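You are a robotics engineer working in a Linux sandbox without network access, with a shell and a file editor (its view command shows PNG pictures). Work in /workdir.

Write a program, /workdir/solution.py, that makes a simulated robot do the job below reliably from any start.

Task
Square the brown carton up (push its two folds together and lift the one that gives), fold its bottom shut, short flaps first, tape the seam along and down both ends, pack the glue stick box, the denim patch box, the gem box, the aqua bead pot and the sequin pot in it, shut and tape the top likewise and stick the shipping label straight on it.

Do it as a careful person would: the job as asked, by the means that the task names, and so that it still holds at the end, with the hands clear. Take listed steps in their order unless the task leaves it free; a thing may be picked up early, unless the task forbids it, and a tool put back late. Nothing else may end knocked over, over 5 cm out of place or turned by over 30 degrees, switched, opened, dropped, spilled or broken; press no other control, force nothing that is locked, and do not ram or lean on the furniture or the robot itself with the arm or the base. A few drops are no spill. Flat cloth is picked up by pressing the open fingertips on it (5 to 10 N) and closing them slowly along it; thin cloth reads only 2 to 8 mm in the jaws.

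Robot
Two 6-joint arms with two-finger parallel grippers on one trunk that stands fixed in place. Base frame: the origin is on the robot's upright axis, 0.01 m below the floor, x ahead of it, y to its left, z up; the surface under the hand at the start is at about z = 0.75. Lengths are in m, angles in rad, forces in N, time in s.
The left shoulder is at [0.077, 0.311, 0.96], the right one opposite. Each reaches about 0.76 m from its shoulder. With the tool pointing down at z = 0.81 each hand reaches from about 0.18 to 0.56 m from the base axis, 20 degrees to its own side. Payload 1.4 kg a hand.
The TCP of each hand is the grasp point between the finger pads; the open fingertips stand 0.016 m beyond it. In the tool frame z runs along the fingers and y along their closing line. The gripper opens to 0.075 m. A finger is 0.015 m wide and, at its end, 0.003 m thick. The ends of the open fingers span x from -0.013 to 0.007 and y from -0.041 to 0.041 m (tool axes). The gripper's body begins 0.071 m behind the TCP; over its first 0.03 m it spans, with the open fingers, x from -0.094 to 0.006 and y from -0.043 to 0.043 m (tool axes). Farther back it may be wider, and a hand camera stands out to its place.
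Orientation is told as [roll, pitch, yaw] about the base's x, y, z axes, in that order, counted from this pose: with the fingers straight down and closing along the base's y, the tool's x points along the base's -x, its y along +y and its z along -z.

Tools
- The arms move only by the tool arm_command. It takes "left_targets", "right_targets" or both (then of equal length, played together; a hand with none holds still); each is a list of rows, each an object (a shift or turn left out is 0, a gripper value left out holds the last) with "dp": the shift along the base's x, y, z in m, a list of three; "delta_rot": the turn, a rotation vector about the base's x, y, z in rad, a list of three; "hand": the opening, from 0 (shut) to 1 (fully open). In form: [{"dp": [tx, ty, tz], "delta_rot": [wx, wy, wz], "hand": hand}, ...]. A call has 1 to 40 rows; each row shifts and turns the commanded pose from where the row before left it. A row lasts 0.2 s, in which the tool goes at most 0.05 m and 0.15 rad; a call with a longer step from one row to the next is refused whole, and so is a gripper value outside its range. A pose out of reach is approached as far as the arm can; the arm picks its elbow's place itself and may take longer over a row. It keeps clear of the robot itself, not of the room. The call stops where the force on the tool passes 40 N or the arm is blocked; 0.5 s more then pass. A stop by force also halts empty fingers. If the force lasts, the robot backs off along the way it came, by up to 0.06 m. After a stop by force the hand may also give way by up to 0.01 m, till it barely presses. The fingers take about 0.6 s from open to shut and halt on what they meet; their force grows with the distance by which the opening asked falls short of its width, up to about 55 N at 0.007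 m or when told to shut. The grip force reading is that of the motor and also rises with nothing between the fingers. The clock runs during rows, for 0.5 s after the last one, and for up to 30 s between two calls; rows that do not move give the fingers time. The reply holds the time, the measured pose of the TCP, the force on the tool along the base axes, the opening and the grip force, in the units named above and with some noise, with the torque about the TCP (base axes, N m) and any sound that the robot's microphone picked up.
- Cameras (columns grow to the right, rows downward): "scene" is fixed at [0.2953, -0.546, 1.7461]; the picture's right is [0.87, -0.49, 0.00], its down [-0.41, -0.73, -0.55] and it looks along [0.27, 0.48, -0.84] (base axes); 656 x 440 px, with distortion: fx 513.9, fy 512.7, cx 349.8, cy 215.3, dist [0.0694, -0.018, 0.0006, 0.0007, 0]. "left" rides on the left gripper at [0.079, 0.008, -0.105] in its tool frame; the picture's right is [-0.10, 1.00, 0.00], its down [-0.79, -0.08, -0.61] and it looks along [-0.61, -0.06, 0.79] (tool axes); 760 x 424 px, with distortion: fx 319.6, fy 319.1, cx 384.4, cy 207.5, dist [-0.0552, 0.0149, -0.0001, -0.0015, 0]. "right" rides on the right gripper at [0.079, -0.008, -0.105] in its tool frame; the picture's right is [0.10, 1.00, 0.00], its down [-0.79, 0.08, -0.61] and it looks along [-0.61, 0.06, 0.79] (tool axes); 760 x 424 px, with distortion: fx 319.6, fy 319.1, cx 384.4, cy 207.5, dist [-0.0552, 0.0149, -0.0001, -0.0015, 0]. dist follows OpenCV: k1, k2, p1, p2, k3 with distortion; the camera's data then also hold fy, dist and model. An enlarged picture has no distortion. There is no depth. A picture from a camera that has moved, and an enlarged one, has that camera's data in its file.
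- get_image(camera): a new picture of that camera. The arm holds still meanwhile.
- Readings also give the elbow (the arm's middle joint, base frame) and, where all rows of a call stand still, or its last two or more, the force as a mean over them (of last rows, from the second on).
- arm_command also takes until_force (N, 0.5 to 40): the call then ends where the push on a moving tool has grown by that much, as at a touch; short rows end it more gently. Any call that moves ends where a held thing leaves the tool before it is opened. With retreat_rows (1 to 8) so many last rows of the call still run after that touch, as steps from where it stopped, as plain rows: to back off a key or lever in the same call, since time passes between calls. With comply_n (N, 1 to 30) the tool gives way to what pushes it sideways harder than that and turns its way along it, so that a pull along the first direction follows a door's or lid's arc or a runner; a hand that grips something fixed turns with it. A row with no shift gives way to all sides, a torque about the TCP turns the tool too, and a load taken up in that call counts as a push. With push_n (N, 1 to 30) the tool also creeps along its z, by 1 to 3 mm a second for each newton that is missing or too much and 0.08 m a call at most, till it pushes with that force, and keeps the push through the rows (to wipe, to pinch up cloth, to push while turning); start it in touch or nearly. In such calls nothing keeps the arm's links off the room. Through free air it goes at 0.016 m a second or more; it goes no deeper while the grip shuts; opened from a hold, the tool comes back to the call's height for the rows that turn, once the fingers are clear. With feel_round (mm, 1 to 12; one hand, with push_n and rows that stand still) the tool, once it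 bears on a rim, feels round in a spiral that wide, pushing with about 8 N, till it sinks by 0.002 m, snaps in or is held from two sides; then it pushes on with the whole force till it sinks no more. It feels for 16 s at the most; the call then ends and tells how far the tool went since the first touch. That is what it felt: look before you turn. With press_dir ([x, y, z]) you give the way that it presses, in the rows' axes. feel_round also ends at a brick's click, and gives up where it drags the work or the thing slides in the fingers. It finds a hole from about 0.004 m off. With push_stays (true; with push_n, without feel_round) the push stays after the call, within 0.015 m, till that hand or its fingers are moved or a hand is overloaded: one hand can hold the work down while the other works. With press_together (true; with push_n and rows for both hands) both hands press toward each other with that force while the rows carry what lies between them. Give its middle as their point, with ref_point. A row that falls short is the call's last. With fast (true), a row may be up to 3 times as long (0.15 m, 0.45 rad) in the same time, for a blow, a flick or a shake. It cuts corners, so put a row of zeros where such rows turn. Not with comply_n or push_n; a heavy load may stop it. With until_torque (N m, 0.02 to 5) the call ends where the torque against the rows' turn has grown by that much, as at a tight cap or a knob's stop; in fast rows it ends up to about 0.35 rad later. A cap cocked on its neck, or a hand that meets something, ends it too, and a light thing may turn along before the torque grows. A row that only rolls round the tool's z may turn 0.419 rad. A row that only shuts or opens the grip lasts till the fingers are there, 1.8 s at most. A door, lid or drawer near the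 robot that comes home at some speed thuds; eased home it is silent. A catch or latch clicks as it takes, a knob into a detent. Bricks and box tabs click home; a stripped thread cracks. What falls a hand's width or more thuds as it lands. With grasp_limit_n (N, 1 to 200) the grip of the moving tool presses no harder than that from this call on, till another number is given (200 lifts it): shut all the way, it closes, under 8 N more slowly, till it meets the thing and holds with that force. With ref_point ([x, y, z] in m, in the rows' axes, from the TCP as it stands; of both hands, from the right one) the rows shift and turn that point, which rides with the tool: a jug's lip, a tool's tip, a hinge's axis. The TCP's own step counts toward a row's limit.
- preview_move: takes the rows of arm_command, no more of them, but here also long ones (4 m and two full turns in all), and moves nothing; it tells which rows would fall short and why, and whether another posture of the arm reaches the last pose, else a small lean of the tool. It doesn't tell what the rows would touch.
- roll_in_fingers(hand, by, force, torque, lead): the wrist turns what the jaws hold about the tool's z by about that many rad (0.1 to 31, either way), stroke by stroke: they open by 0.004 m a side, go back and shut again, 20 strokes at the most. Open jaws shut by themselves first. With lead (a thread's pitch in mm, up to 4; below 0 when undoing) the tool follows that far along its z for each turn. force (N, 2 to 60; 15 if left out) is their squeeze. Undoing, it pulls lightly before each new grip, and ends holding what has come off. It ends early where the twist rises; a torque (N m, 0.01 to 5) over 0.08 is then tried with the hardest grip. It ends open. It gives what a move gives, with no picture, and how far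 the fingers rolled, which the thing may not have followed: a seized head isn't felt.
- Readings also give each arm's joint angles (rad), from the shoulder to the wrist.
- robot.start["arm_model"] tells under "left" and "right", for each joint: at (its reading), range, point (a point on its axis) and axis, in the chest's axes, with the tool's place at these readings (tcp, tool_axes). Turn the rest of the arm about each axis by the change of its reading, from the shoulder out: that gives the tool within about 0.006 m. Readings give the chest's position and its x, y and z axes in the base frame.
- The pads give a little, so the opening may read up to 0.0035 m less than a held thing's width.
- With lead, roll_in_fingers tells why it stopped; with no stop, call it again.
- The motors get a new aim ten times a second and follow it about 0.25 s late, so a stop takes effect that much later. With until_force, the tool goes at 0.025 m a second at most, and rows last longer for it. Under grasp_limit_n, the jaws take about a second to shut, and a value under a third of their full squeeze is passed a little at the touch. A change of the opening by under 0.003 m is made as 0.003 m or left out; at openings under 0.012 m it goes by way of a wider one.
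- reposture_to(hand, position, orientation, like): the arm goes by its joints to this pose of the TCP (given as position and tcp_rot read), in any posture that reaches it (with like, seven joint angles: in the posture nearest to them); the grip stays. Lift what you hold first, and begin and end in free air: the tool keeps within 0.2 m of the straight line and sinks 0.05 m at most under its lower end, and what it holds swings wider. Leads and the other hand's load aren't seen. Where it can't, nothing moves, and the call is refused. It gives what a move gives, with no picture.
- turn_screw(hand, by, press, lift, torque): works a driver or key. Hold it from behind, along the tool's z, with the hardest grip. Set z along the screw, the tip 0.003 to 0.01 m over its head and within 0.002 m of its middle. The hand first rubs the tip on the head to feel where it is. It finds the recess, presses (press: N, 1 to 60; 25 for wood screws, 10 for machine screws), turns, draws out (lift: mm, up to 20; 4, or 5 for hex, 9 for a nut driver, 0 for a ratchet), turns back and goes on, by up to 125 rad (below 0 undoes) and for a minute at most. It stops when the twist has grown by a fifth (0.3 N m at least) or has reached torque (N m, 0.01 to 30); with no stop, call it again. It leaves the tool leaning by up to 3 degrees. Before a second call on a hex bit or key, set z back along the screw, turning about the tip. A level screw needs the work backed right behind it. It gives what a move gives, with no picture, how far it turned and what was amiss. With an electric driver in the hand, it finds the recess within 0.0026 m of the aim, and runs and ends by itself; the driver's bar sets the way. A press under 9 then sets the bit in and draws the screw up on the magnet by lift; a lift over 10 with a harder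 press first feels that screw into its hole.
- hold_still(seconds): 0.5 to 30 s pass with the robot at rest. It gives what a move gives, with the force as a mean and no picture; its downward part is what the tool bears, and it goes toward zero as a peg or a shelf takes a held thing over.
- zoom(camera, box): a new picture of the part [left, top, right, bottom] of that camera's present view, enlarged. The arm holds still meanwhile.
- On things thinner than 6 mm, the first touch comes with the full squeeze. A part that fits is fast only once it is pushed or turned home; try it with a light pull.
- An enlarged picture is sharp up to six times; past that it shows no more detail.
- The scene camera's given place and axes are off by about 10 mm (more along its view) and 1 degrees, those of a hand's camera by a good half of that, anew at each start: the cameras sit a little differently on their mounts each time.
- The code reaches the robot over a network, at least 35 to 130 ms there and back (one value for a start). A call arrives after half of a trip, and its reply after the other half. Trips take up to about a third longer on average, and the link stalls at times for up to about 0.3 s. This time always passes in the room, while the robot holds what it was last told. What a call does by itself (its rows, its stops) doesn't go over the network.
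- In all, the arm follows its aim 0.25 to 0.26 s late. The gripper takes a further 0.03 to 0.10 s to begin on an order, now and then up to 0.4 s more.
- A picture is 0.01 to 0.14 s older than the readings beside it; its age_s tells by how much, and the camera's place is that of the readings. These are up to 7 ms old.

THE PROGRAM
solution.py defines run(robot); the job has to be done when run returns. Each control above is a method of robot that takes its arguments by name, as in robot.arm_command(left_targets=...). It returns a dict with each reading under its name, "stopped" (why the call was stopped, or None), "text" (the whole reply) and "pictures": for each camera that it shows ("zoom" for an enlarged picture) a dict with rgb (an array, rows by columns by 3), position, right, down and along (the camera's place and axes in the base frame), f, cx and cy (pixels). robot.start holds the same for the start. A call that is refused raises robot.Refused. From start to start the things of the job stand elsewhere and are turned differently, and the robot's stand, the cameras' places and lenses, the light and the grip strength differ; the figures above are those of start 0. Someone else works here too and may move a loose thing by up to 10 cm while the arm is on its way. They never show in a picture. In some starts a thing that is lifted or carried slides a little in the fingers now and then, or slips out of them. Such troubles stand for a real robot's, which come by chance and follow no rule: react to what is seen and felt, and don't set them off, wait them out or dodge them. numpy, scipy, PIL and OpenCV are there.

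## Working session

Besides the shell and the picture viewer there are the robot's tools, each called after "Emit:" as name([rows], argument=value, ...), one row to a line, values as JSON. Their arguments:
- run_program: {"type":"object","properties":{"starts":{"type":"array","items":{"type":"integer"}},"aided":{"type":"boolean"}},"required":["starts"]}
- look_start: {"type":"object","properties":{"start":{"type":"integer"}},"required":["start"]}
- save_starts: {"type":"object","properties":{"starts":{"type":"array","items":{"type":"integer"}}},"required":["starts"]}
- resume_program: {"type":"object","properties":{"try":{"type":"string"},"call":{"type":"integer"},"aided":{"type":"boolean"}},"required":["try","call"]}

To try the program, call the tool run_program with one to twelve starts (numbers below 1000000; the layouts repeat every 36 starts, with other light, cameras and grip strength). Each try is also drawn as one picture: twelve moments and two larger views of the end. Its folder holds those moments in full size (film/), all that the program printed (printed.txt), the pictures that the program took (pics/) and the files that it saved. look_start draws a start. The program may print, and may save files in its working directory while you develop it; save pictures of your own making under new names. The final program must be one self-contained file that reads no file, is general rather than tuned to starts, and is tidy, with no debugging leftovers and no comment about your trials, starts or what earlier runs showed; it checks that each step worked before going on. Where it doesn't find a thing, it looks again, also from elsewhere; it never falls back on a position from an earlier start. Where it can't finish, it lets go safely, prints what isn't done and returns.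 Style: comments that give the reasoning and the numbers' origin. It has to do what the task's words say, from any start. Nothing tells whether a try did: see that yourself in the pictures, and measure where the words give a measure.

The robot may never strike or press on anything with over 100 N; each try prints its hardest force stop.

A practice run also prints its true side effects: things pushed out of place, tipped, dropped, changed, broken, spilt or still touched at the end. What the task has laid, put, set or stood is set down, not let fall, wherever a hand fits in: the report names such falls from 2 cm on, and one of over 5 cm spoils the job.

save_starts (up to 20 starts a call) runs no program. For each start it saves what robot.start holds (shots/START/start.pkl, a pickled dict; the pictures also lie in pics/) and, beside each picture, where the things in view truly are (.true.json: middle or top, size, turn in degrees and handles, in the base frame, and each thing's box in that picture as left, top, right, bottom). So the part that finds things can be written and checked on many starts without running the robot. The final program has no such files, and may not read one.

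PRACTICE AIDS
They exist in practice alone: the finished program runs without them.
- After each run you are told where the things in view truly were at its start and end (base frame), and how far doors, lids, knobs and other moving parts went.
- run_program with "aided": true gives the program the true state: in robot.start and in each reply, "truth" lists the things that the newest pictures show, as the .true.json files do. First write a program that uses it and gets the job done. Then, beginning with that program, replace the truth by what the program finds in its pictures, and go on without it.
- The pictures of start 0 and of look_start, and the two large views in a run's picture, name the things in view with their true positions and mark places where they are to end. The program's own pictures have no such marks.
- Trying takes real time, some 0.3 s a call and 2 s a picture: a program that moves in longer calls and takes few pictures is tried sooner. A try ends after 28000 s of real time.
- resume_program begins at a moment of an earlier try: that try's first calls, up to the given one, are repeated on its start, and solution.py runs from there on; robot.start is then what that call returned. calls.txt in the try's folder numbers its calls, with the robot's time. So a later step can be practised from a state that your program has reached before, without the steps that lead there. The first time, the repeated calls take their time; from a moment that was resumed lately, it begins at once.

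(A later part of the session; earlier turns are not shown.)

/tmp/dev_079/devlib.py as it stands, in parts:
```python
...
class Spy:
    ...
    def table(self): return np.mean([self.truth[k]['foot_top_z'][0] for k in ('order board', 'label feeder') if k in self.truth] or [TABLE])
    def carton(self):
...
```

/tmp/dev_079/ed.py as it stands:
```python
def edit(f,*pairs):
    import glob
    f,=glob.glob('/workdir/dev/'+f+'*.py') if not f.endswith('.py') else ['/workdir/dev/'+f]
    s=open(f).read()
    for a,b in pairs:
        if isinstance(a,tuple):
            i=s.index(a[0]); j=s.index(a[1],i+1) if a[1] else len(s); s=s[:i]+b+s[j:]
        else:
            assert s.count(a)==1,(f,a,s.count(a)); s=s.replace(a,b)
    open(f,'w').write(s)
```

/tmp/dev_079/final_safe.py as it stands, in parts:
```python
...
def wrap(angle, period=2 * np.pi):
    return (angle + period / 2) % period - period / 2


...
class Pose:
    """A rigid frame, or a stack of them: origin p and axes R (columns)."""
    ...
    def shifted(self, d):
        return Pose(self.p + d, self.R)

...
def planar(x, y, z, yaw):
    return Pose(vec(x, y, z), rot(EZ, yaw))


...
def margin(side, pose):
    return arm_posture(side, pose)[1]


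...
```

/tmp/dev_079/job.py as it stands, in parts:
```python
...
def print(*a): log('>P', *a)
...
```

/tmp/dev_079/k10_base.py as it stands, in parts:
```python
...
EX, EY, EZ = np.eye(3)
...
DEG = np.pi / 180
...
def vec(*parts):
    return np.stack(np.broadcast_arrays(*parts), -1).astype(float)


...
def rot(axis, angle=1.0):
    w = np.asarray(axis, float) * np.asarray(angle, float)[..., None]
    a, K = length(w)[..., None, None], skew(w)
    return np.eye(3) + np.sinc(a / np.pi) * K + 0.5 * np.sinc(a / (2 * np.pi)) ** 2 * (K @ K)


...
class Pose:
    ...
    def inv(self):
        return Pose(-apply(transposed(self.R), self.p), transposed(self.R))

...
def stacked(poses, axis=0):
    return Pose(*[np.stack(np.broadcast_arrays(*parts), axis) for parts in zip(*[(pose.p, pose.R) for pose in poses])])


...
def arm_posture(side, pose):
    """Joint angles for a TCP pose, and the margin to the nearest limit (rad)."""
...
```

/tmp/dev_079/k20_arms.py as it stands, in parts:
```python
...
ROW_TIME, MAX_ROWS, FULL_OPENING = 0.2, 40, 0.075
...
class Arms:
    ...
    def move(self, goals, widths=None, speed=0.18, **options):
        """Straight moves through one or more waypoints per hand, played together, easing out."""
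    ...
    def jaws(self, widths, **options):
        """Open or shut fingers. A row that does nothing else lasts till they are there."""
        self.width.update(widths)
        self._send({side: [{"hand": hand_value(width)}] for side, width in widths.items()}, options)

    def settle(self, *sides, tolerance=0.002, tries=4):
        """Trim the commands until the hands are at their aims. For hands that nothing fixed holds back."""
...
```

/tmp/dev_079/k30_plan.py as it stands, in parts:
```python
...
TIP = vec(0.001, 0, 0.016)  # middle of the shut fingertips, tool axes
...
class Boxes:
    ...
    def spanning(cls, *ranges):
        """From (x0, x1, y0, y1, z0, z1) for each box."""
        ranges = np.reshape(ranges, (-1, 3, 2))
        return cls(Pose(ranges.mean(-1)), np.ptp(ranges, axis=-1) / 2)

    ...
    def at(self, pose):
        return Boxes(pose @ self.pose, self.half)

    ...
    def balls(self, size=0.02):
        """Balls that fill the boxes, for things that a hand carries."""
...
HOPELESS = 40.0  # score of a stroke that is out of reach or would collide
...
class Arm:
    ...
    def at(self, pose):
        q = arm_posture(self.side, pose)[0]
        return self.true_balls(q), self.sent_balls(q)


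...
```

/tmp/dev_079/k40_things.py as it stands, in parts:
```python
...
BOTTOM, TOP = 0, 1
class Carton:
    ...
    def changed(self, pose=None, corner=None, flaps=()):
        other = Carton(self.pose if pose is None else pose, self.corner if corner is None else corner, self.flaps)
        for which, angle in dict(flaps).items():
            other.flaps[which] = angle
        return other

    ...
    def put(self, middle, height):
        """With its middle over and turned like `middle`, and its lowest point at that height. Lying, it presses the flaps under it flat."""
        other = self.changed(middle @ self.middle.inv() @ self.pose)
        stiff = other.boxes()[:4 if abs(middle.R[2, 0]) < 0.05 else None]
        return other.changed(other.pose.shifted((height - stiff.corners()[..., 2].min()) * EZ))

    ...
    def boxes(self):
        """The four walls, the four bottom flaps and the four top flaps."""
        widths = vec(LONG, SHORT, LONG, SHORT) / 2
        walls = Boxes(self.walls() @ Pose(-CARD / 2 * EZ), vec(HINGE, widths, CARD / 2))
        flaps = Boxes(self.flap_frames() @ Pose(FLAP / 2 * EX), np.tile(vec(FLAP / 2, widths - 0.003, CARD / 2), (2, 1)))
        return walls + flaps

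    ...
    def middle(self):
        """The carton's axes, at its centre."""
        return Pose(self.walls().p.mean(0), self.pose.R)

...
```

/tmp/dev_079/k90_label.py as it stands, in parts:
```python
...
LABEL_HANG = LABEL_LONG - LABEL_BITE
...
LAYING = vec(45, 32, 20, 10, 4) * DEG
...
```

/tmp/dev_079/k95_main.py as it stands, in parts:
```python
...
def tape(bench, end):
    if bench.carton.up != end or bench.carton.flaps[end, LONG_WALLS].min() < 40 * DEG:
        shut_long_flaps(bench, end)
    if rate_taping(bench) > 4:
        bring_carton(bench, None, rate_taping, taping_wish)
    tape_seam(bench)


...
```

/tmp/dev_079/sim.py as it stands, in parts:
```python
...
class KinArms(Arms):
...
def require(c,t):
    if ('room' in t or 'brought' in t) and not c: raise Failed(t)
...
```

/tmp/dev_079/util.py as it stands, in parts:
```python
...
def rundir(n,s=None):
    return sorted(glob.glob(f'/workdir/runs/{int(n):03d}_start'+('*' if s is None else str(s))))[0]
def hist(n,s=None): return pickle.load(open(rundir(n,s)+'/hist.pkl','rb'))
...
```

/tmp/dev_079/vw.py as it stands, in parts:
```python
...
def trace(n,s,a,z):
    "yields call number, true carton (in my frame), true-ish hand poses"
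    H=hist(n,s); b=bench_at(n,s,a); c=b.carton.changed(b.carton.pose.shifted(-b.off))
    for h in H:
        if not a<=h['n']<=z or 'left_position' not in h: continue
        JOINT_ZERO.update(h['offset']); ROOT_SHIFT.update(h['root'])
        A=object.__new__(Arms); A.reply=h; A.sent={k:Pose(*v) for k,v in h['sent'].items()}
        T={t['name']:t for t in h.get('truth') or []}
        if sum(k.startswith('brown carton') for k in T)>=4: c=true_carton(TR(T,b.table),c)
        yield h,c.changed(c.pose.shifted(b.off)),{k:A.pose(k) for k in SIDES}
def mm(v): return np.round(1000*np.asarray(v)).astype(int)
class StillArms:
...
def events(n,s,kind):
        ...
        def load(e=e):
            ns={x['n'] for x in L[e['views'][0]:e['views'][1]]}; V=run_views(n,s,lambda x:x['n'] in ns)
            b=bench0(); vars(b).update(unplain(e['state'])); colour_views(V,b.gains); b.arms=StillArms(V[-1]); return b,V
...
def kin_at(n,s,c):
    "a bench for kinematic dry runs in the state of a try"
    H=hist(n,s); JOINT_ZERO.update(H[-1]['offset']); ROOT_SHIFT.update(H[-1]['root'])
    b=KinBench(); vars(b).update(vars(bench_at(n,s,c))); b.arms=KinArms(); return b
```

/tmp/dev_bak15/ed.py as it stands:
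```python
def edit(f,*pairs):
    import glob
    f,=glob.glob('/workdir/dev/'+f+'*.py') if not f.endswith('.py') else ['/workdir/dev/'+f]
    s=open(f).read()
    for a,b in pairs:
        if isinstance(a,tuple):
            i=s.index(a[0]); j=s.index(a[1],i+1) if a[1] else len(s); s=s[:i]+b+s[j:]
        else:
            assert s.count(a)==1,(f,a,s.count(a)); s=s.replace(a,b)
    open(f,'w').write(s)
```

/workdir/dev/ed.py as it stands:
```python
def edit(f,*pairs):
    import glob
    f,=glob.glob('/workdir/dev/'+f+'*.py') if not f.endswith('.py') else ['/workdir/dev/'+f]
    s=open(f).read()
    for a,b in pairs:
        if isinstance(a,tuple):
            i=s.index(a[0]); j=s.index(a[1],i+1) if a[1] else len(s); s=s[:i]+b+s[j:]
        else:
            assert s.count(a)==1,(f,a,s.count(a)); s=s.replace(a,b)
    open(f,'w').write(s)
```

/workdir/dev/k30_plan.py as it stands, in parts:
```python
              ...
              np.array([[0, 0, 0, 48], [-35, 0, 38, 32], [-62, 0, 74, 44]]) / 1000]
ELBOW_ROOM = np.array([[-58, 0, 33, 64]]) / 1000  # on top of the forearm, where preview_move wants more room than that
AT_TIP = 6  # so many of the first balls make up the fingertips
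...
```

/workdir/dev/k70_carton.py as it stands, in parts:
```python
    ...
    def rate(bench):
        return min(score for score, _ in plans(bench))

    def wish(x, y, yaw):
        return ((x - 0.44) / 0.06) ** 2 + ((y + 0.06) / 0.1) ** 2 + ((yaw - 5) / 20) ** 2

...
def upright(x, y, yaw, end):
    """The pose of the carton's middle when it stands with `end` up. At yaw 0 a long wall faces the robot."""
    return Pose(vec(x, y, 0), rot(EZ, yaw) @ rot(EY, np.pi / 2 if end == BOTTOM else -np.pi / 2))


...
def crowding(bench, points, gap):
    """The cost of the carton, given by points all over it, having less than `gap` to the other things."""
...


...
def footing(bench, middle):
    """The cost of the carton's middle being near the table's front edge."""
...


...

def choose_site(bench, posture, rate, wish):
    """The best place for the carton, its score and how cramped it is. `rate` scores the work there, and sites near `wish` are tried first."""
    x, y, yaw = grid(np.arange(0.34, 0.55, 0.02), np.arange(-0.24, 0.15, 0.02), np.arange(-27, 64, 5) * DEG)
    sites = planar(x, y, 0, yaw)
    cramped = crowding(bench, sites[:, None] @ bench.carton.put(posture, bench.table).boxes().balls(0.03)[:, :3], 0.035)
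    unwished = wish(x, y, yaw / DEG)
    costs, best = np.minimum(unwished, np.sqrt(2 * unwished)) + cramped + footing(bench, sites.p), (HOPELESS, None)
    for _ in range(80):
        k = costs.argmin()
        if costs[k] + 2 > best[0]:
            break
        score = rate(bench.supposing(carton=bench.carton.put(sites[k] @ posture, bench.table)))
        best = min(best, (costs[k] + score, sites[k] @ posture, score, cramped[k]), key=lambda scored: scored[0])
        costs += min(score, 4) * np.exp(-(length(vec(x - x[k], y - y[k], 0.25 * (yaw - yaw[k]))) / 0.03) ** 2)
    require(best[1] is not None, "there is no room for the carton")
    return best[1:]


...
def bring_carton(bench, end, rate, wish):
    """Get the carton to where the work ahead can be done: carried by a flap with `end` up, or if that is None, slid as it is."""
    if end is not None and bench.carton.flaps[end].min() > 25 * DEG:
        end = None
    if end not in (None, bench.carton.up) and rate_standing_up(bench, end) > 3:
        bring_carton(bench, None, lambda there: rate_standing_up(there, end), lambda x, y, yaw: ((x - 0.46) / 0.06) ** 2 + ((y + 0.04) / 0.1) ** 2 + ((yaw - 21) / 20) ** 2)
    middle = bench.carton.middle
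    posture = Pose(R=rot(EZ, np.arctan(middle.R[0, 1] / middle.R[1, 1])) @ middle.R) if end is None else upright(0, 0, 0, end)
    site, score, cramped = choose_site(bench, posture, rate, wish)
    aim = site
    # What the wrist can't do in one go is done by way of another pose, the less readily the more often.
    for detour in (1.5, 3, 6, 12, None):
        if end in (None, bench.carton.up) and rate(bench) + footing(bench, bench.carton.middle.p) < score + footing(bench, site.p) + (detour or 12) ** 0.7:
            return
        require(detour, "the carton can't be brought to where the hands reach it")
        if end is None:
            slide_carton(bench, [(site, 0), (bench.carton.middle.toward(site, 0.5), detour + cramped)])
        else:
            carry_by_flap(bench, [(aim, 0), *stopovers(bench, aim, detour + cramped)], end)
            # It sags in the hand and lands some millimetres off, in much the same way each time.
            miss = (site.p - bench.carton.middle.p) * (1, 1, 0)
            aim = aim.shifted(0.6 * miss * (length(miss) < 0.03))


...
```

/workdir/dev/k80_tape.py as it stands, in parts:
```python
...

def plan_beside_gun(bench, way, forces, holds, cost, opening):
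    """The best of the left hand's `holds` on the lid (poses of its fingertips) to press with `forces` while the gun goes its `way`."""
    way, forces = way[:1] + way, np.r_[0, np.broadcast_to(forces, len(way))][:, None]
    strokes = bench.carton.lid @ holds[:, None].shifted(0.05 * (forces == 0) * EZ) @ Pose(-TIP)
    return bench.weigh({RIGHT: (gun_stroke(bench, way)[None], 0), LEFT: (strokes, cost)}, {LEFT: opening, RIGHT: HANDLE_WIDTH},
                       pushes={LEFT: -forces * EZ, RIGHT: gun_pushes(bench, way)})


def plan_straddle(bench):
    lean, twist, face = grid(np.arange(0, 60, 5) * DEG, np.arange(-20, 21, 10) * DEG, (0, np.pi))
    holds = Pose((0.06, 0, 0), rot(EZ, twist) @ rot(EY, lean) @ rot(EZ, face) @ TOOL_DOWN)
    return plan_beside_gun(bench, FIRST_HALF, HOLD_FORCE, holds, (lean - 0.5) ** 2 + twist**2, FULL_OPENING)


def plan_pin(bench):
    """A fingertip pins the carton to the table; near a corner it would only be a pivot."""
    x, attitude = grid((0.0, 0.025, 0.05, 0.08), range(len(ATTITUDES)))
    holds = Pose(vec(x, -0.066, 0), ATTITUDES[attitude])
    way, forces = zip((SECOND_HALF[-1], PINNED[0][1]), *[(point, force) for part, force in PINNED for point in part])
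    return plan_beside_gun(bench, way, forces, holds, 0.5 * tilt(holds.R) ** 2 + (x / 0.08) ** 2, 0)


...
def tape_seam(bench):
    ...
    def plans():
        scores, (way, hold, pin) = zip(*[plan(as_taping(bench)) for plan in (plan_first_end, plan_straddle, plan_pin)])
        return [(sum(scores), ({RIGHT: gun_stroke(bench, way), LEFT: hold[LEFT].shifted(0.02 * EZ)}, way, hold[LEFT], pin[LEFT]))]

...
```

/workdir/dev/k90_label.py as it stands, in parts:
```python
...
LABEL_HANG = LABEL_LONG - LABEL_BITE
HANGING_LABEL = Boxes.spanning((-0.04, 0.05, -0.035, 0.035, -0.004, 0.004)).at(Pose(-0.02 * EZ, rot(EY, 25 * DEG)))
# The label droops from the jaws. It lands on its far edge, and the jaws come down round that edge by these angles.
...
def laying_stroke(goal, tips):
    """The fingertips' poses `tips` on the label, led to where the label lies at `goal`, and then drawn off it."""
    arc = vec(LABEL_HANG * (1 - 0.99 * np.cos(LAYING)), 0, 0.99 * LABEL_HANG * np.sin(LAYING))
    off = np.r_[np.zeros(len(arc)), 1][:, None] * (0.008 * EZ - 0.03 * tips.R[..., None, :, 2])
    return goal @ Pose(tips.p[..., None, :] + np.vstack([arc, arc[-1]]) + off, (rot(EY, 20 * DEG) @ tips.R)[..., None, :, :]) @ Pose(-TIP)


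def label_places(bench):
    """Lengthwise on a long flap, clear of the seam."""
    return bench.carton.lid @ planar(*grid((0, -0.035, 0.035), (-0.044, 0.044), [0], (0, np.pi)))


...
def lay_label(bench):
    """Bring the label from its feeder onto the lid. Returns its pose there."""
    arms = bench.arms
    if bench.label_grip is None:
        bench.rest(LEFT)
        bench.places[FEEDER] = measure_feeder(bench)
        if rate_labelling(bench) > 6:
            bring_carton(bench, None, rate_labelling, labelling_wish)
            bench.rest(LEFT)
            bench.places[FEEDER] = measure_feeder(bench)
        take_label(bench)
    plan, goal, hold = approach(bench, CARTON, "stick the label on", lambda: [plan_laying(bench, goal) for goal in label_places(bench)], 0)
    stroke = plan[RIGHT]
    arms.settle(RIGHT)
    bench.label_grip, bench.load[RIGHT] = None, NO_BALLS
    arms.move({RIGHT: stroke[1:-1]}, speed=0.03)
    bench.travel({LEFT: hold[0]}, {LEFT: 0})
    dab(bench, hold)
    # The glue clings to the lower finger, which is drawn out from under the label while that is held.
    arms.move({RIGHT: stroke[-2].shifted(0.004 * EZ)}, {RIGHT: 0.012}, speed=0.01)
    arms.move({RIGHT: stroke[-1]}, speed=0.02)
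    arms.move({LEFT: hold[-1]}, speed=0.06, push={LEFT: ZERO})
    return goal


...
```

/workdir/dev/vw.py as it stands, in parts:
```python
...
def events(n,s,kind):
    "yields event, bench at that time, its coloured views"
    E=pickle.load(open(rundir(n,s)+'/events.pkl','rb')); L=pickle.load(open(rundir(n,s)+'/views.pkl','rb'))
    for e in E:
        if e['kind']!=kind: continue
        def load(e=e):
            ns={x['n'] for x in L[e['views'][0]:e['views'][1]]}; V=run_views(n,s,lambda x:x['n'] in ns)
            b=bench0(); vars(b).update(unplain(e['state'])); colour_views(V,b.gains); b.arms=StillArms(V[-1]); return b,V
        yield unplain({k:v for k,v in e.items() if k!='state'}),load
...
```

```bash
cd /workdir && cat > /tmp/t4.py <<'E'
exec(open('/workdir/dev/vw.py').read())
for n in map(int,sys.argv[1:]):
  for d in sorted(glob.glob(f'/workdir/runs/{n:03d}_start*')):
    s=int(d.split('start')[1]); T={}
    try: H=hist(n,s)
    except Exception: continue
    for h in H: T.update({t['name']:t for t in h.get('truth') or []})
    if 'shipping label' not in T: continue
    L=T['shipping label']; a,b=[np.array(T[f'brown carton {w} wall']['centre']) for w in('left','right')]
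    yaw=np.arctan2(*(a-b)[1::-1]); y=[v for k,v in L.items() if 'turn' in k or 'yaw' in k][0]
    p=planar(*(a+b)/2,yaw).inv()@np.array(L['centre'])
    print(f'{s}:{wrap(y*DEG-yaw,np.pi)/DEG:.0f}°{mm(np.abs(p[:2]))}',end=' ')
E
python3 /tmp/t4.py 72 73 78 79; awk '/^> STEP 5/,/^> STEP 6/' runs/079_start1018/log.txt | grep '^>' | sed -E 's/  +/ /g; s/0\./\./g' | cut -c1-130 | head -24
```

```text
37:89°[34 44] 43:-90°[30 45] 45:-50°[325  71] 50:-90°[34 44] 56:89°[33 41] 57:-90°[31 43] 60:-90°[31 43] 63:-89°[40 49] 66:90°[ 4 44] 67:-90°[30 43] 69:-89°[30 45] 71:90°[30 43] 100:-90°[28 45] 101:88°[31 47] 103:89°[34 46] 104:-90°[35 44] 106:90°[33 43] 112:-33°[398  79] 113:90°[39 42] 117:89°[35 45] 119:-88°[ 0 43] 125:88°[31 46] 130:90°[34 49] 131:-42°[286 155] 1008:-89°[31 41] 1009:89°[33 47] 1010:-90°[34 43] 1012:-89°[29 44] 1013:-88°[29 46] 1014:-89°[26 46] 1015:89°[ 3 45] 1023:-32°[226 102] 1032:-89°[31 42] 1065:90°[30 46] 112:90°[29 44] 131:90°[30 41] 1008:89°[27 40] 1012:-89°[ 4 44] 1016:-90°[32 40] 1018:-90°[ 4 48] 1019:-15°[152 129] 1021:-89°[ 2 44] 1022:-90°[32 46] 1023:72°[50 66] 1024:-89°[35 43] 1025:89°[29 40] 1027:-90°[ 1 45] 1065:-89°[31 40] > STEP 5 #333 t=685
> #364 C (.432,-.080,42) up0 c92 53,89,53,94 -0,-0,-1,0 | moved d[-8 0 1] r1 c3 f-4@7 | seen d[ 4 -1 -1] r0 c-1 f4@7 
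> #369 has_moved tape gun
> #389 gun roller [ 9 0 14] handle err [ -2 1 -12]
> #442 C (.460,-.171,34) up0 c88 53,90,54,94 2,-0,-1,0 | moved d[ 29 -96 1] r8 c-3 f-37@0 | seen d[ 2 -1 -1] r1 c0 f4@7 
>P While taping the bottom: the tape was not heard to run all the way.
> #455 C (.460,-.171,34) up0 c88 53,90,54,94 1,-0,-1,0 | moved d[-2 1 1] r1 c0 f-4@7 | seen d[ 2 0 -1] r0 c-0 f4@7 
>P While taping the bottom: the left hand can't reach [ .438 -.093 1.019].
> #488 C (.460,-.171,34) up0 c88 53,90,54,94 1,-0,-1,0 | moved d[-2 0 1] r0 c0 f-4@7 | seen d[ 2 0 -1] r0 c-1 f4@7 
>P While taping the bottom: the left hand can't reach [ .438 -.093 1.019].
> #521 C (.460,-.171,34) up0 c88 53,90,54,94 1,-0,-1,0 | moved d[-2 0 1] r0 c1 f-4@7 | seen d[ 2 0 -1] r0 c-1 f4@7 
> #526 has_moved tape gun
>P While taping the bottom: the left hand can't reach [ .438 -.093 1.019].
> #558 C (.460,-.171,34) up0 c88 53,90,54,94 1,-0,-1,0 | moved d[-2 0 1] r0 c1 f-4@7 | seen d[ 2 0 -1] r0 c-0 f4@7 
> #563 has_moved tape gun
>P While taping the bottom: the left hand can't reach [ .438 -.093 1.019].
> #595 C (.460,-.171,34) up0 c88 53,90,54,94 1,-0,-1,0 | moved d[-2 0 1] r0 c0 f-4@7 | seen d[ 2 1 -1] r0 c-0 f4@7 
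> #600 has_moved tape gun
>P While taping the bottom: the left hand can't reach [ .438 -.092 1.019].
> #633 C (.460,-.171,34) up0 c88 53,90,54,94 1,-0,-1,0 | moved d[-2 -1 1] r0 c0 f-4@7 | seen d[ 2 2 -1] r0 c0 f4@7 
> #638 has_moved tape gun
> #654 gun roller [ 0 0 -6] handle err [ 2 -1 -6]
> #700 C (.470,-.174,38) up0 c88 90,90,90,94 1,-0,-1,0 | moved d[ 7 -1 1] r5 c-0 f4@3 | seen d[ 4 -1 -1] r0 c-1 f-4@3 
> STEP 6 #700 t=1414
```

```bash
cd /workdir && sed -n 30,158p dev/k20_arms.py; python3 - <<'E'
exec(open('/workdir/dev/vw.py').read())
for h in hist(79,1018):
    if 468<=h['n']<=475 or 611<=h['n']<=617: print(h['n'],h['call'],(h.get('text') or '')[:260].replace('\n',' ') if h['call']=='preview_move' else (h.get('left_position'),h.get('right_position')))
E
```

```text
    zero offset, by the lag that friction causes in the direction that the joint is `going`, by the
    bend that makes the soft joint exert the wanted `push`, and by a `trim` from the readings.
    """

    def __init__(self, robot):
        self.robot, self.reply = robot, robot.start
        self.width = {side: self.opening(side) for side in SIDES}
        self.point = {side: TIP for side in SIDES}  # where the push acts, in tool axes
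        self.burden = {side: (ZERO, ZERO) for side in SIDES}  # the force that holds a load up, and where it acts
        self.berth = 0.0  # grows when the robot cuts a move short to keep clear of itself, so that the next plan differs
        self.aim, self.sent, self.going, self.trim, self.push, self.wanted = {}, {}, {}, {}, {}, {}
        for side in SIDES:
            self.resync(side)

    def resync(self, side):
        """After a stop the robot takes the read pose as its command."""
        self.sent[side] = read_pose(self.reply, side)
        self.aim[side] = self.pose(side)
        self.going[side], self.trim[side], self.push[side] = np.zeros(6), np.zeros(6), ZERO
        self.wanted[side] = self.joints(side)

    def anchor(self, side):
        """After a row that fell short the robot's command is unknown; this sets it outright. For free air."""
        self.resync(side)
        try:
            self.reply = self.robot.reposture_to(hand=side, position=self.reply[side + "_position"],
                                                 orientation=self.reply[side + "_tcp_rot"],
                                                 like=self.reply[side + "_joint angles"])
        except self.robot.Refused:
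            pass

    def joints(self, side, reading=None):
        """The true joint angles, for the newest or a given reading of the TCP."""
        read = arm_posture(side, read_pose(self.reply, side) if reading is None else reading)[0]
        torque = JOINT_STIFFNESS * (arm_posture(side, self.sent[side])[0] - read) - weight_torque(side, read)
        return read + JOINT_ZERO[side] - give(torque)

    def pose(self, side):
        return tool_pose(side, self.joints(side))

    def force(self, side):
        return np.array(self.reply.get(side + "_mean force", self.reply[side + "_ft_force"]))

    def opening(self, side):
        return self.reply[side + "_gripper_width"]

    def _lead(self, side, goal, push):
        q, room = arm_posture(side, goal)
        if room < -0.05 and room < margin(side, self.aim[side]) - 0.01:
            raise Failed(f"the {side} hand can't reach {np.round(goal.p, 3)}")
        extra = bearing(side, q, [(push, self.point[side]), self.burden[side]])
        torque = extra - weight_torque(side, q)
        q = q + extra / JOINT_STIFFNESS
        change = q - self.wanted[side]
        self.going[side] = np.clip(self.going[side] + change / 0.008, -1, 1)
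        self.trim[side] = self.trim[side] * np.exp(-np.abs(change) / 0.2)
        self.aim[side], self.push[side], self.wanted[side] = goal, push, q
        lag = (JOINT_LAG + LAG_PER_TORQUE * np.abs(torque)) * self.going[side] + self.trim[side]
        q = q - JOINT_ZERO[side] + lag + give(torque + lag * JOINT_STIFFNESS)
        return tool_pose(side, np.clip(q, JOINT_LOW + (0.005, 0.005, 0.3, 0.005, 0.005, 0.005), JOINT_HIGH - 0.005))

    def play(self, paths, widths=None, push=None, **options):
        """Run lists of poses, one per row. `push` gives, per hand, the force that it is to exert by the last row."""
        widths, push = widths or {}, push or {}
        paths = {**{side: [self.aim[side]] for side in {**widths, **push}}, **paths}
        count = max(map(len, paths.values()))
        self.width.update(widths)
        pushes = {side: np.linspace(self.push[side], push.get(side, self.push[side]), count + 1)[1:] for side in paths}
        steps, last = [], dict(self.sent)
        for i in range(count):
            goal = {side: self._lead(side, path[min(i, len(path) - 1)], pushes[side][i])
                    for side, path in paths.items()}
            n = int(max((last[side].gap(goal[side]) / ROW_LIMIT).max() for side in paths)) + 1
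            steps += [{side: last[side].toward(goal[side], (k + 1) / n) for side in paths} for k in range(n)]
            last = goal
        for first in range(0, len(steps), MAX_ROWS):
            rows = {side: [] for side in paths}
            for step in steps[first:first + MAX_ROWS]:
                for side, goal in step.items():
                    here, self.sent[side] = self.sent[side], goal
                    rows[side].append({"dp": (goal.p - here.p).tolist(), "delta_rot": here.turn_to(goal).tolist(),
                                       **({"hand": hand_value(widths[side])} if side in widths else {})})
            self._send(rows, options)

    def _send(self, rows, options):
        self.reply = self.robot.arm_command(**{side + "_targets": rows[side] for side in rows}, **options)
        moving = any("dp" in each[0] for each in rows.values())
        if self.reply["stopped"] or moving and "out of reach" in self.reply["text"]:
            for side in rows:
                self.resync(side)
            self.berth = min(self.berth + 0.003 * ("would meet" in self.reply["text"]), 0.006)
            raise Failed(f"a move was cut short ({self.reply['stopped'] or 'out of reach'})")

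    def move(self, goals, widths=None, speed=0.18, **options):
        """Straight moves through one or more waypoints per hand, played together, easing out."""
        goals = {side: [g] if isinstance(g, Pose) and not g.shape else list(g) for side, g in goals.items()}
        count = max(map(len, goals.values()))
        points = {side: stacked([self.aim[side]] + g + g[-1:] * (count - len(g))) for side, g in goals.items()}
        step = (speed * ROW_TIME, min(0.13, 6 * speed * ROW_TIME))
        rows = np.max([(p[:-1].gap(p[1:]) / step).max(-1) for p in points.values()], 0)
        marks = np.r_[0, np.cumsum(rows + 1e-6)]
        tail = min(0.7, 0.5 * marks[-1])
        cruise = marks[-1] - tail
        times = np.r_[np.linspace(0, cruise, int(cruise) + 2)[1:], cruise + 0.7 * tail, marks[-1]]
        share, leg = np.modf(np.minimum(np.interp(times, marks, np.arange(count + 1)), count - 1e-9))
        leg = leg.astype(int)
        return self.play({side: p[leg].toward(p[leg + 1], share) for side, p in points.items()}, widths, **options)

    def press(self, push, rows=3):
        """Change the pushes without going anywhere."""
        return self.play({side: [self.aim[side]] * rows for side in push}, push=push)

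    def jaws(self, widths, **options):
        """Open or shut fingers. A row that does nothing else lasts till they are there."""
        self.width.update(widths)
        self._send({side: [{"hand": hand_value(width)}] for side, width in widths.items()}, options)

    def settle(self, *sides, tolerance=0.002, tries=4):
        """Trim the commands until the hands are at their aims. For hands that nothing fixed holds back."""
        for _ in range(tries):
            off = [side for side in sides if length(self.pose(side).p - self.aim[side].p) > tolerance]
            if not off:
                return
            for side in off:
                error = arm_posture(side, self.aim[side])[0] - self.joints(side)
                # A joint that is led the right way and still short needs more lead.
                self.trim[side] = np.clip(self.trim[side] + error * np.where(self.going[side] * error > 0, 0.8, 0.3), -MAX_TRIM, MAX_TRIM)
                self.going[side] = np.clip(self.going[side] + error / 0.008, -1, 1)
            self.play({side: [self.aim[side]] * 2 for side in off})
468 arm_command ([0.2681, 0.459, 1.0206], [0.3693, -0.6063, 0.8182])
469 arm_command ([0.2681, 0.459, 1.0206], [0.6304, -0.4179, 1.0277])
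470 reposture_to ([0.2681, 0.4591, 1.0205], [0.6301, -0.4175, 1.0288])
471 arm_command ([0.466, -0.0727, 1.0364], [0.63, -0.4174, 1.0288])
472 reposture_to ([0.4662, -0.0723, 1.0363], [0.63, -0.4173, 1.0288])
473 arm_command ([0.4665, -0.0725, 1.0378], [0.63, -0.4173, 1.0288])
474 reposture_to ([0.4664, -0.0724, 1.0378], [0.6298, -0.4186, 1.0264])
475 arm_command ([0.4664, -0.0724, 1.0378], [0.63, -0.4188, 1.0256])
611 arm_command ([0.2686, 0.4595, 1.0216], [0.3535, -0.6236, 0.771])
612 arm_command ([0.2686, 0.4595, 1.0216], [0.3526, -0.6221, 0.818])
613 arm_command ([0.2686, 0.4595, 1.0216], [0.632, -0.4192, 1.0237])
614 reposture_to ([0.2687, 0.4596, 1.0215], [0.6321, -0.4193, 1.0251])
615 arm_command ([0.4685, -0.0727, 1.0218], [0.632, -0.4192, 1.0251])
616 reposture_to ([0.4689, -0.0725, 1.022], [0.632, -0.4192, 1.0252])
617 arm_command ([0.4689, -0.0725, 1.022], [0.632, -0.4192, 1.0251])
```

```bash
cd /workdir && grep -n "can't reach" runs/079_start1018/log.txt | head -2; sed -n '/^ *#\?469 /,+16p' runs/079_start1018/log.txt | sed -E 's/  +/ /g; s/0\./\./g' | cut -c1-250 | head -24
```

```text
474:>P While taping the bottom: the left hand can't reach [ 0.438 -0.093  1.019].
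512:>P While taping the bottom: the left hand can't reach [ 0.438 -0.093  1.019].
#469 arm_ t=954.1 | R[ .634 -.423 1.014] e[-2 3 -5] r[1 1 0] F[ 1 -1 0] w21.8 C[.391, -.215, .882] y-56 t90 bb=54 fb=53 rb=90 W=87.9
#470 repo t=955.1 | L[.267 .458 1.019] e[0 0 0] r[0 0 0] F[1 0 0] w74.6
>P While taping the bottom: the left hand can't reach [ .438 -.093 1.019].
#471 arm_ t=958.5 | L[ .459 -.076 1.031] e[ 4 -13 8] r[-3 -2 1] F[-4 4 -2] w74.6 C[.391, -.215, .882] y-56 t90 bb=54 fb=53 lb=94 rb=90 W=87.9
#472 repo t=959.4 | L[ .461 -.073 1.03 ] e[1 1 0] r[0 0 0] F[-6 5 -4] w74.6
#473 arm_ t=96.5 | R[ .634 -.422 1.015] e[-2 4 -3] r[1 1 0] F[ 1 -1 0] w21.8
#474 repo t=961.3 | R[ .633 -.423 1.013] e[-1 -3 -3] r[0 1 0] F[ 1 -1 -1] w21.8
#475 arm_ t=962.1 | L[ .461 -.073 1.031] e[1 1 1] r[0 0 0] F[0 0 1] w74.6
#476 arm_ t=966.9 | L[.27 .458 1.019] e[ 0 -2 -1] r[0 1 0] F[6 2 3] w74.6 C[.391, -.215, .882] y-56 t90 bb=54 fb=53 rb=90 W=87.9
#477 arm_ t=973.2 | R[ .368 -.602 .804] e[-4 3 -4] r[1 0 0] F[1 0 1] w21.8 C[.391, -.215, .882] y-56 t90 W=87.9
#478 arm_ t=975.0 | R[ .368 -.606 .767] e[-3 0 -1] r[0 0 0] F[0 1 0] w21.8
#479 arm_ t=976.2 | R[ .367 -.607 .767] e[-4 -1 -2] r[0 1 0] F[-1 2 4] w21.8
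#480 arm_ t=977.2 | R[ .368 -.604 .766] e[-3 1 -2] r[0 0 0] F[0 1 3] w46.8
#481 arm_ t=979.0 | R[ .369 -.604 .825] e[-3 1 -3] r[1 0 0] F[ 1 2 -5] w46.8
#482 arm_ t=981.5 | R[ .268 -.46 1.019] e[-2 0 -1] r[0 0 0] F[ 3 -5 4] w46.8 C[.391, -.215, .882] y-56 t90 fb=53 lb=94 rb=90 W=87.9
#483 arm_ t=986.0 | L[ .345 -.013 1.1 ] e[-2 -5 0] r[0 0 0] F[-3 9 -7] w74.6 C[.391, -.215, .882] y-56 t90 bb=54 fb=53 lb=94 rb=90 W=87.9
#484 arm_ t=989.7 | R[ .349 -.333 1.098] e[-3 0 -1] r[0 1 0] F[ 0 -1 -5] w46.8
```

```bash
cd /workdir && grep -n "def arm_posture" -B22 -A42 dev/k10_base.py | cut -d- -f2- | cut -c1-170 | sed -n 1,70p; cat > /tmp/t5.py <<'E'
__name__='x'; exec(open('/workdir/dev/sim.py').read()); OUT=[]
b=kin_at(79,1018,333); E=pickle.load(open(rundir(79,1018)+'/events.pkl','rb'))
b.carton=b.carton.changed(flaps={(0,(0,2)):53*DEG}).put(upright(0.462,-0.172,34*DEG,0),b.table)
_p=KinArms.play
def play(s,paths,*a,**k):
    for side,p in paths.items():
        q,room=arm_posture(side,stacked(list(p)))
        if room.min()<0.03: print(side); print(np.round(np.c_[q,room,stacked(list(p)).p][-9:],2))
    _p(s,paths,*a,**k)
KinArms.play=play
tape(b,BOTTOM); print(OUT)
E
python3 /tmp/t5.py
```

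```text
    return vec(x, np.cross(z, x), z)


def down(yaw=0.0, lean=0.0, roll=0.0):
    """Fingers down, their tips swung by `lean` away from the camera and by `roll` to the left."""
    return rot(EZ, yaw) @ rot(EX, roll) @ rot(-EY, lean) @ TOOL_DOWN


# ----------------------------------------------------------------------------
# Arm kinematics (lengths and ranges are those of robot.start["arm_model"])
# ----------------------------------------------------------------------------
ARM_ROOT = {LEFT: vec(0.06, 0.3, 0.96), RIGHT: vec(0.06, -0.3, 0.96)}
# How far each base truly stands from there, and each joint from its reading; calibrate() measures both.
ROOT_SHIFT, JOINT_ZERO = dict.fromkeys(SIDES, ZERO), dict.fromkeys(SIDES, np.zeros(6))
MIRROR = {LEFT: -1.0, RIGHT: 1.0}
SHOULDER_OUT, FOREARM_KINK = 0.02, 0.2402
LINKS = UPPER_ARM, FOREARM, WRIST_LINK = vec(0.264, 0.2522, 0.074)
WRIST_TO_TCP = vec(0.044, 0.0, 0.1663)  # tool axes, from where the last two joint axes cross
JOINT_LOW = vec(-2.583, -1.536, 0.035, -1.536, 0.035, -2.059)
JOINT_HIGH = vec(3.019, 2.059, 3.054, 1.536, 3.107, 2.059)


167:def arm_posture(side, pose):
    """Joint angles for a TCP pose, and the margin to the nearest limit (rad)."""
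    root, mirror = ARM_ROOT[side] + ROOT_SHIFT[side], MIRROR[side]
    wrist = pose @ -WRIST_TO_TCP - root
    out = unit(wrist * (1, 1, 0))
    fingers = pose.R[..., 2]
    pitch = np.arctan2(dot(fingers, out), fingers[..., 2]) % (2 * np.pi)
    sin, cos = np.sin(pitch)[..., None], np.cos(pitch)[..., None]
    normal = sin * EZ - cos * out
    swing = np.arcsin(np.clip(dot(fingers, np.cross(EZ, out)), -1, 1))
    roll = np.arctan2(-dot(pose.R[..., 1], normal), -dot(pose.R[..., 0], normal))
    span = wrist - WRIST_LINK * (sin * out + cos * EZ) - SHOULDER_OUT * out
    cos_bend = (dot(span, span) - UPPER_ARM**2 - FOREARM**2) / (2 * UPPER_ARM * FOREARM)
    bend = np.arccos(np.clip(cos_bend, -1, 1))
    upper = (np.arctan2(dot(span, out), span[..., 2])
             - np.arctan2(FOREARM * np.sin(bend), UPPER_ARM + FOREARM * np.cos(bend)))
    q = vec(mirror * np.arctan2(out[..., 1], out[..., 0]), upper, bend + FOREARM_KINK,
            pitch - upper - bend - FOREARM_KINK, np.pi / 2 - mirror * swing, -mirror * roll)
    # A nearly straight elbow counts as a limit too: there the arm can neither yield nor go on.
    stretch = bend - 0.2 - 3 * np.maximum(cos_bend - 1, 0)
    return q, np.minimum(np.minimum(q - JOINT_LOW, JOINT_HIGH - q).min(-1), stretch)


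def link_pitches(q):
    """How far upper arm, forearm and wrist link lean from the vertical."""
    return np.cumsum(q[..., 1:4], -1) - (0, FOREARM_KINK, 0)


def link_frames(side, q):
    """Frames at the starts of the three links (z along each), and the TCP's."""
    heading, pitches = rot(EZ, MIRROR[side] * q[..., 0]), link_pitches(q)
    frames, at = [], ARM_ROOT[side] + ROOT_SHIFT[side] + SHOULDER_OUT * heading[..., 0]
    for i, link in enumerate(LINKS):
        frames.append(Pose(at, heading @ rot(EY, pitches[..., i])))
        at = frames[-1] @ (link * EZ)
    R = frames[-1].R @ rot(EX, MIRROR[side] * (q[..., 4] - np.pi / 2)) @ rot(EZ, MIRROR[side] * q[..., 5])
    return frames + [Pose(at + apply(R, WRIST_TO_TCP), R)]


def tool_pose(side, q):
    return link_frames(side, np.asarray(q))[-1]


['take-tape-gun:0.0', 'tape-seam:1.0']
```

```bash
cd /workdir && python3 - <<'E'
exec(open('/workdir/dev/vw.py').read())
for h in hist(79,1018):
    if h['n'] in(469,471,475,650,651,652,653,654,655) and 'left_position' in h: print(h['n'],h['left_position'],h['left_joint angles'],h['left_tcp_rot'])
E
grep -n "def travel\|def route\|def play\|def _lead" -A8 dev/devlib.py | head -40
```

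```text
469 [0.2681, 0.459, 1.0206] [-0.641, -0.082, 0.0, 1.726, 1.295, 1.428, -0.663] [0.014, -0.246, -0.038]
471 [0.466, -0.0727, 1.0364] [0.737, 0.887, 0.0, 0.393, 1.222, 1.503, -0.18] [0.066, -0.642, -0.96]
475 [0.4664, -0.0724, 1.0378] [0.735, 0.89, 0.0, 0.382, 1.227, 1.503, -0.178] [0.066, -0.644, -0.958]
650 [0.4285, -0.1157, 1.0203] [0.838, 0.902, 0.0, 0.424, 1.192, 1.501, -0.166] [0.051, -0.625, -1.041]
651 [0.4295, -0.1166, 1.0213] [0.838, 0.897, 0.0, 0.435, 1.178, 1.503, -0.164] [0.052, -0.632, -1.042]
653 [0.4295, -0.1167, 1.0213] [0.838, 0.897, 0.0, 0.435, 1.178, 1.503, -0.164] [0.052, -0.632, -1.042]
655 [0.4226, -0.1072, 0.9504] [0.836, 0.74, 0.0, 0.991, 0.829, 1.506, -0.166] [0.046, -0.583, -1.035]
```

```bash
cd /workdir && cat > /tmp/e.py <<'E'
exec(open('/workdir/dev/ed.py').read())
edit('k20',
(('''        q, room = arm_posture(side, goal)
        if room < -0.05''','        extra = bearing'),'        q = arm_posture(side, goal)[0]\n'),
('''        count = max(map(len, paths.values()))
        self.width.update(widths)''','''        for side, path in paths.items():
            room = margin(side, stacked([self.aim[side], *path]))
            require(((room[1:] > -0.05) | (np.diff(room) > -0.01)).all(), f"the {side} hand can't reach {np.round(path[-1].p, 3)}")
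        count = max(map(len, paths.values()))
        self.width.update(widths)'''))
edit('k80',
('def plan_beside_gun(bench, way, forces, holds, cost, opening):','def plan_beside_gun(bench, way, forces, holds, cost, opening, above):'),
('(poses of its fingertips) to press with `forces` while the gun goes its `way`."""','(poses of its fingertips), coming from so far `above`, to press with `forces` while the gun goes its `way`."""'),
('shifted(0.05 * (forces == 0) * EZ)','shifted(above * (forces == 0) * EZ)'),
('def plan_straddle(bench):\n','def plan_straddle(bench):\n    """The open fingers come down on both long flaps, which have sprung up by some 0.05."""\n'),
('twist**2, FULL_OPENING)','twist**2, FULL_OPENING, 0.07)'),
('(x / 0.08) ** 2, 0)','(x / 0.08) ** 2, 0, 0.05)'),
('LEFT: hold[LEFT].shifted(0.02 * EZ)}','LEFT: hold[LEFT]}'))
edit('k90',
('Boxes.spanning((-0.04, 0.05, -0.035, 0.035, -0.004, 0.004)).at(Pose(-0.02 * EZ, rot(EY, 25 * DEG)))','Boxes.spanning((-0.04, 0.05, -0.035, 0.035, -0.004, 0.004)).at(Pose((-0.004, 0, -0.028), rot(EY, 36 * DEG)))'),
(('''    """The fingertips' poses `tips` on the label''','\n\ndef label_places'),'''    """The fingertips' poses `tips` on the label, led to where the label lies at `goal`, and then drawn off it.

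    They start well above: an edge that brushed the lid sideways would turn the label in the jaws.
    """
    arc = vec(LABEL_HANG * (1 - 0.99 * np.cos(LAYING)), 0, 0.99 * LABEL_HANG * np.sin(LAYING))
    way = np.vstack([arc[0] + 0.035 * EZ, arc, arc[-1]])
    off = np.eye(len(way))[:, -1:] * (0.008 * EZ - 0.03 * tips.R[..., None, :, 2])
    return goal @ Pose(tips.p[..., None, :] + way + off, (rot(EY, 20 * DEG) @ tips.R)[..., None, :, :]) @ Pose(-TIP)
'''),
('''    stroke = plan[RIGHT]
    arms.settle(RIGHT)
''','''    stroke = plan[RIGHT]
    arms.settle(RIGHT)
    arms.move({RIGHT: stroke[1]}, speed=0.04)
    arms.settle(RIGHT)
'''),
('arms.move({RIGHT: stroke[1:-1]}, speed=0.03)','arms.move({RIGHT: stroke[2:-1]}, speed=0.03)'))
edit('k70',
('''    """The best place for the carton, its score and how cramped it is. `rate` scores the work there, and sites near `wish` are tried first."""''',
 '''    """The best place for the carton, its score and its discomfort. `rate` scores the work there, and sites near `wish` are tried first."""'''),
('''def choose_site(''','''def discomfort(bench, middles):
    """The cost of the carton standing with its middle at these poses, on the table."""
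    points = middles[..., None] @ bench.carton.boxes().at(bench.carton.middle.inv()).balls(0.03)[:, :3]
    return crowding(bench, points, 0.035) + footing(bench, middles.p)


def choose_site('''),
(('    sites = planar(x, y, 0, yaw)\n','    for _ in range(80)'),'''    sites = planar(x, y, 0, yaw) @ bench.carton.put(posture, bench.table).middle
    cramped, unwished = discomfort(bench, sites), wish(x, y, yaw / DEG)
    costs, best = np.minimum(unwished, np.sqrt(2 * unwished)) + cramped, (HOPELESS, None)
'''),
('bench.carton.put(sites[k] @ posture, bench.table)','bench.carton.put(sites[k], bench.table)'),
('(costs[k] + score, sites[k] @ posture, score','(costs[k] + score, sites[k], score'),
('rate(bench) + footing(bench, bench.carton.middle.p) < score + footing(bench, site.p) + (detour','rate(bench) + discomfort(bench, bench.carton.middle[None]) < score + cramped + (detour'),
('middles[..., None] @','middles[:, None] @'))
E
python3 /tmp/e.py; grep -n "choose_site\|site" dev/k8*.py dev/k9*.py dev/devlib.py | head; cp /tmp/sim.txt /tmp/sim_old.txt; cat /tmp/sim_old.txt | sort -n | head -3 | cut -c1-400; (dev/S 0,12 $(seq 0 35) > /tmp/sim_all.txt 2>&1 &)
```

```text
0 park-tape-gun:0.0 take-tape-gun:0.1 | squar-up:1.9 | carry:1.0 carry:0.3 bend-flap:0.2 bend-flap:0.3 fold-short-flaps:0.5 (0.44,-0.08,28)| carry:0.4 fold-long-flap:0.4 shut-long-flap:0.1 shut-long-flap:0.2 (0.44,-0.08,43)| take-tape-gun:0.0 tape-seam:0.8 | turn-over:2.2 | carry:0.7 bend-flap:0.6 pack-glue-stick-box:0.7 pack-gem-box:0.8 pack-denim-patch-box:0.8 pack-aqua-bead-pot:1.0 pack-sequi-p
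1 park-tape-gun:0.0 take-tape-gun:0.4 | push-flat:2.1 squar-up:2.1 | slide:2.4 carry:2.0 carry:0.3 bend-flap:0.4 bend-flap:0.3 fold-short-flaps:2.3 (0.44,-0.04,33)| carry:0.4 fold-long-flap:0.3 shut-long-flap:0.1 shut-long-flap:0.2 (0.44,-0.04,48)| take-tape-gun:0.0 tape-seam:1.3 | turn-over:2.3 | carry:0.7 bend-flap:0.1 pack-glue-stick-box:0.3 pack-sequi-pot:0.4 pack-gem-box:0.6 pack-denim-patch-
2 park-tape-gun:0.0 take-tape-gun:0.1 | squar-up:1.8 | carry:1.6 carry:0.3 bend-flap:0.3 bend-flap:0.2 fold-short-flaps:0.5 (0.44,-0.08,28)| carry:0.4 fold-long-flap:0.3 shut-long-flap:0.1 shut-long-flap:0.2 (0.44,-0.04,48)| take-tape-gun:0.0 tape-seam:1.6 | turn-over:2.2 | carry:0.7 bend-flap:0.1 pack-glue-stick-box:0.3 pack-denim-patch-box:0.6 pack-gem-box:0.8 pack-aqua-bead-pot:1.0 pack-sequi-p
```

```bash
cd /workdir && dev/J "LAST=12; SUBST=False" 0; python3 dev/dry.py 2 2>&1 | tail -2; sleep 420; cat /tmp/sim.txt | sed -E 's/[a-z-]*:[01]\.[0-9] ?//g' | cut -c1-260
```

```text
> GAVE UP 0
dry calls 1001 worst margin (np.float64(0.006), 104, 'right', array([ 0.246, -0.055,  1.148]))
0 | | (0.44,-0.08,28)| (0.44,-0.08,43)| | turn-over:2.2 | pack-sequi-pot:2.9 (0.40,-0.04,58)| | (0.44,-0.08,43)| | | | T987 cpu102
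1 | push-flat:2.1 squar-up:2.1 | slide:2.3 carry:2.7 fold-short-flaps:2.3 (0.44,-0.04,33)| (0.44,-0.04,48)| | turn-over:2.3 | (0.42,-0.00,38)| fold-short-flaps:2.9 | (0.46,-0.00,48)| | take-label:3.9 | | T1023 cpu188
2 | | (0.44,-0.08,28)| (0.44,-0.04,48)| | turn-over:2.2 | pack-sequi-pot:2.5 (0.42,0.00,38)| fold-short-flaps:2.0 | (0.44,-0.04,48)| | | | T990 cpu115
3 | | fold-short-flaps:2.3 (0.44,-0.10,33)| (0.44,-0.10,33)| | | pack-glue-stick-box:3.1 (0.38,-0.06,48)| | (0.44,-0.08,43)| | | | T979 cpu64
4 | squar-up:2.0 | (0.46,-0.12,23)| (0.44,-0.12,38)| | turn-over:2.5 | carry:2.9 pack-aqua-bead-pot:2.2 pack-sequi-pot:3.4 pack-denim-patch-box:6.6! reach-glue-stick-box:2.7 (0.42,-0.08,-2)| | (0.44,-0.12,38)| | | | T1012 cpu77
5 | squar-up:2.3 | (0.44,-0.08,28)| (0.44,-0.04,48)| | turn-over:2.2 | (0.42,-0.00,38)| | (0.44,-0.08,43)| | | | T990 cpu88
6 | | (0.44,-0.10,23)| (0.44,-0.10,43)| | turn-over:2.3 | pack-glue-stick-box:2.2 (0.40,-0.04,63)| fold-short-flaps:2.0 | (0.44,-0.06,48)| | | | T994 cpu73
8 | | carry:2.9 (0.44,-0.08,28)| (0.44,-0.04,48)| | turn-over:2.2 | (0.42,-0.02,28)| | (0.44,-0.08,43)| | | | T989 cpu88
7 | push-flat:5.0! squar-up:2.5 | fold-short-flaps:2.3 (0.44,-0.04,33)| (0.44,-0.04,48)| | turn-over:2.3 | (0.42,-0.00,38)| | (0.44,0.02,48)| tape-seam:2.3 | slide:2.2 | | T1048 cpu158
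9 | push-flat:2.0 | carry:2.8 (0.42,-0.10,33)| (0.42,-0.10,33)| | turn-over:2.0 | (0.42,-0.00,38)| fold-short-flaps:2.0 | (0.44,-0.04,48)| tape-seam:3.2 | | | T1041 cpu115
```

```bash
sleep 570; wc -l /tmp/sim.txt
```

```text
20 /tmp/sim.txt
```

```bash
for i in $(seq 57); do pgrep -f dev/sim.py >/dev/null || break; sleep 10; done; wc -l /tmp/sim.txt
```

```text
32 /tmp/sim.txt
```

```bash
for i in $(seq 57); do pgrep -f dev/sim.py >/dev/null || break; sleep 10; done; for f in /tmp/sim_old.txt /tmp/sim.txt; do sort -n $f | sed -E 's/[a-z-]*:[012]\.[0-9] ?//g; s/\([^)]*\)//g; s/\|//g; s/T[0-9]* cpu.*//; s/  +/ /g' | tr '\n' ';'; echo; echo; done
```

```text
0 ;1 ;2 ;3 pack-glue-stick-box:3.1 ;4 pack-denim-patch-box:13.8! pack-glue-stick-box:6.8! m0.01! ;5 ;6 ;7 push-flat:5.0! ;8 ;9 ;10 ;11 ;12 ;13 ;14 carry:4.5! ;15 ;16 ;17 ;18 ;19 ;20 ;21 ;22 ;23 reach-glue-stick-box:6.5! ;24 ;25 ;26 carry:4.5! ;27 ;28 ;29 pack-denim-patch-box:3.5 reach-glue-stick-box:5.2! ;30 push-flat:3.5 squar-up:3.2 ;31 ;32 ;33 ;34 ;35 ;

0 ;1 take-label:3.9 ;2 ;3 pack-glue-stick-box:3.1 ;4 pack-sequi-pot:3.4 pack-denim-patch-box:6.6! ;5 ;6 ;7 push-flat:5.0! ;8 ;9 tape-seam:3.2 ;10 ;11 carry:3.8 carry:4.3! carry:7.3! carry:13.3! FAILED the carton can't be brought to where the hands reach it ;12 ;13 take-label:4.6! ;14 carry:4.5! ;15 ;16 fold-short-flaps:7.0! ;17 ;18 ;19 ;20 carry:4.2! ;21 ;22 ;23 reach-glue-stick-box:6.5! ;24 ;25 ;26 carry:4.5! ;27 ;28 ;29 pack-denim-patch-box:3.5 reach-glue-stick-box:5.2! ;30 push-flat:3.5 squar-up:3.2 ;31 ;32 ;33 ;34 ;35 ;
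```

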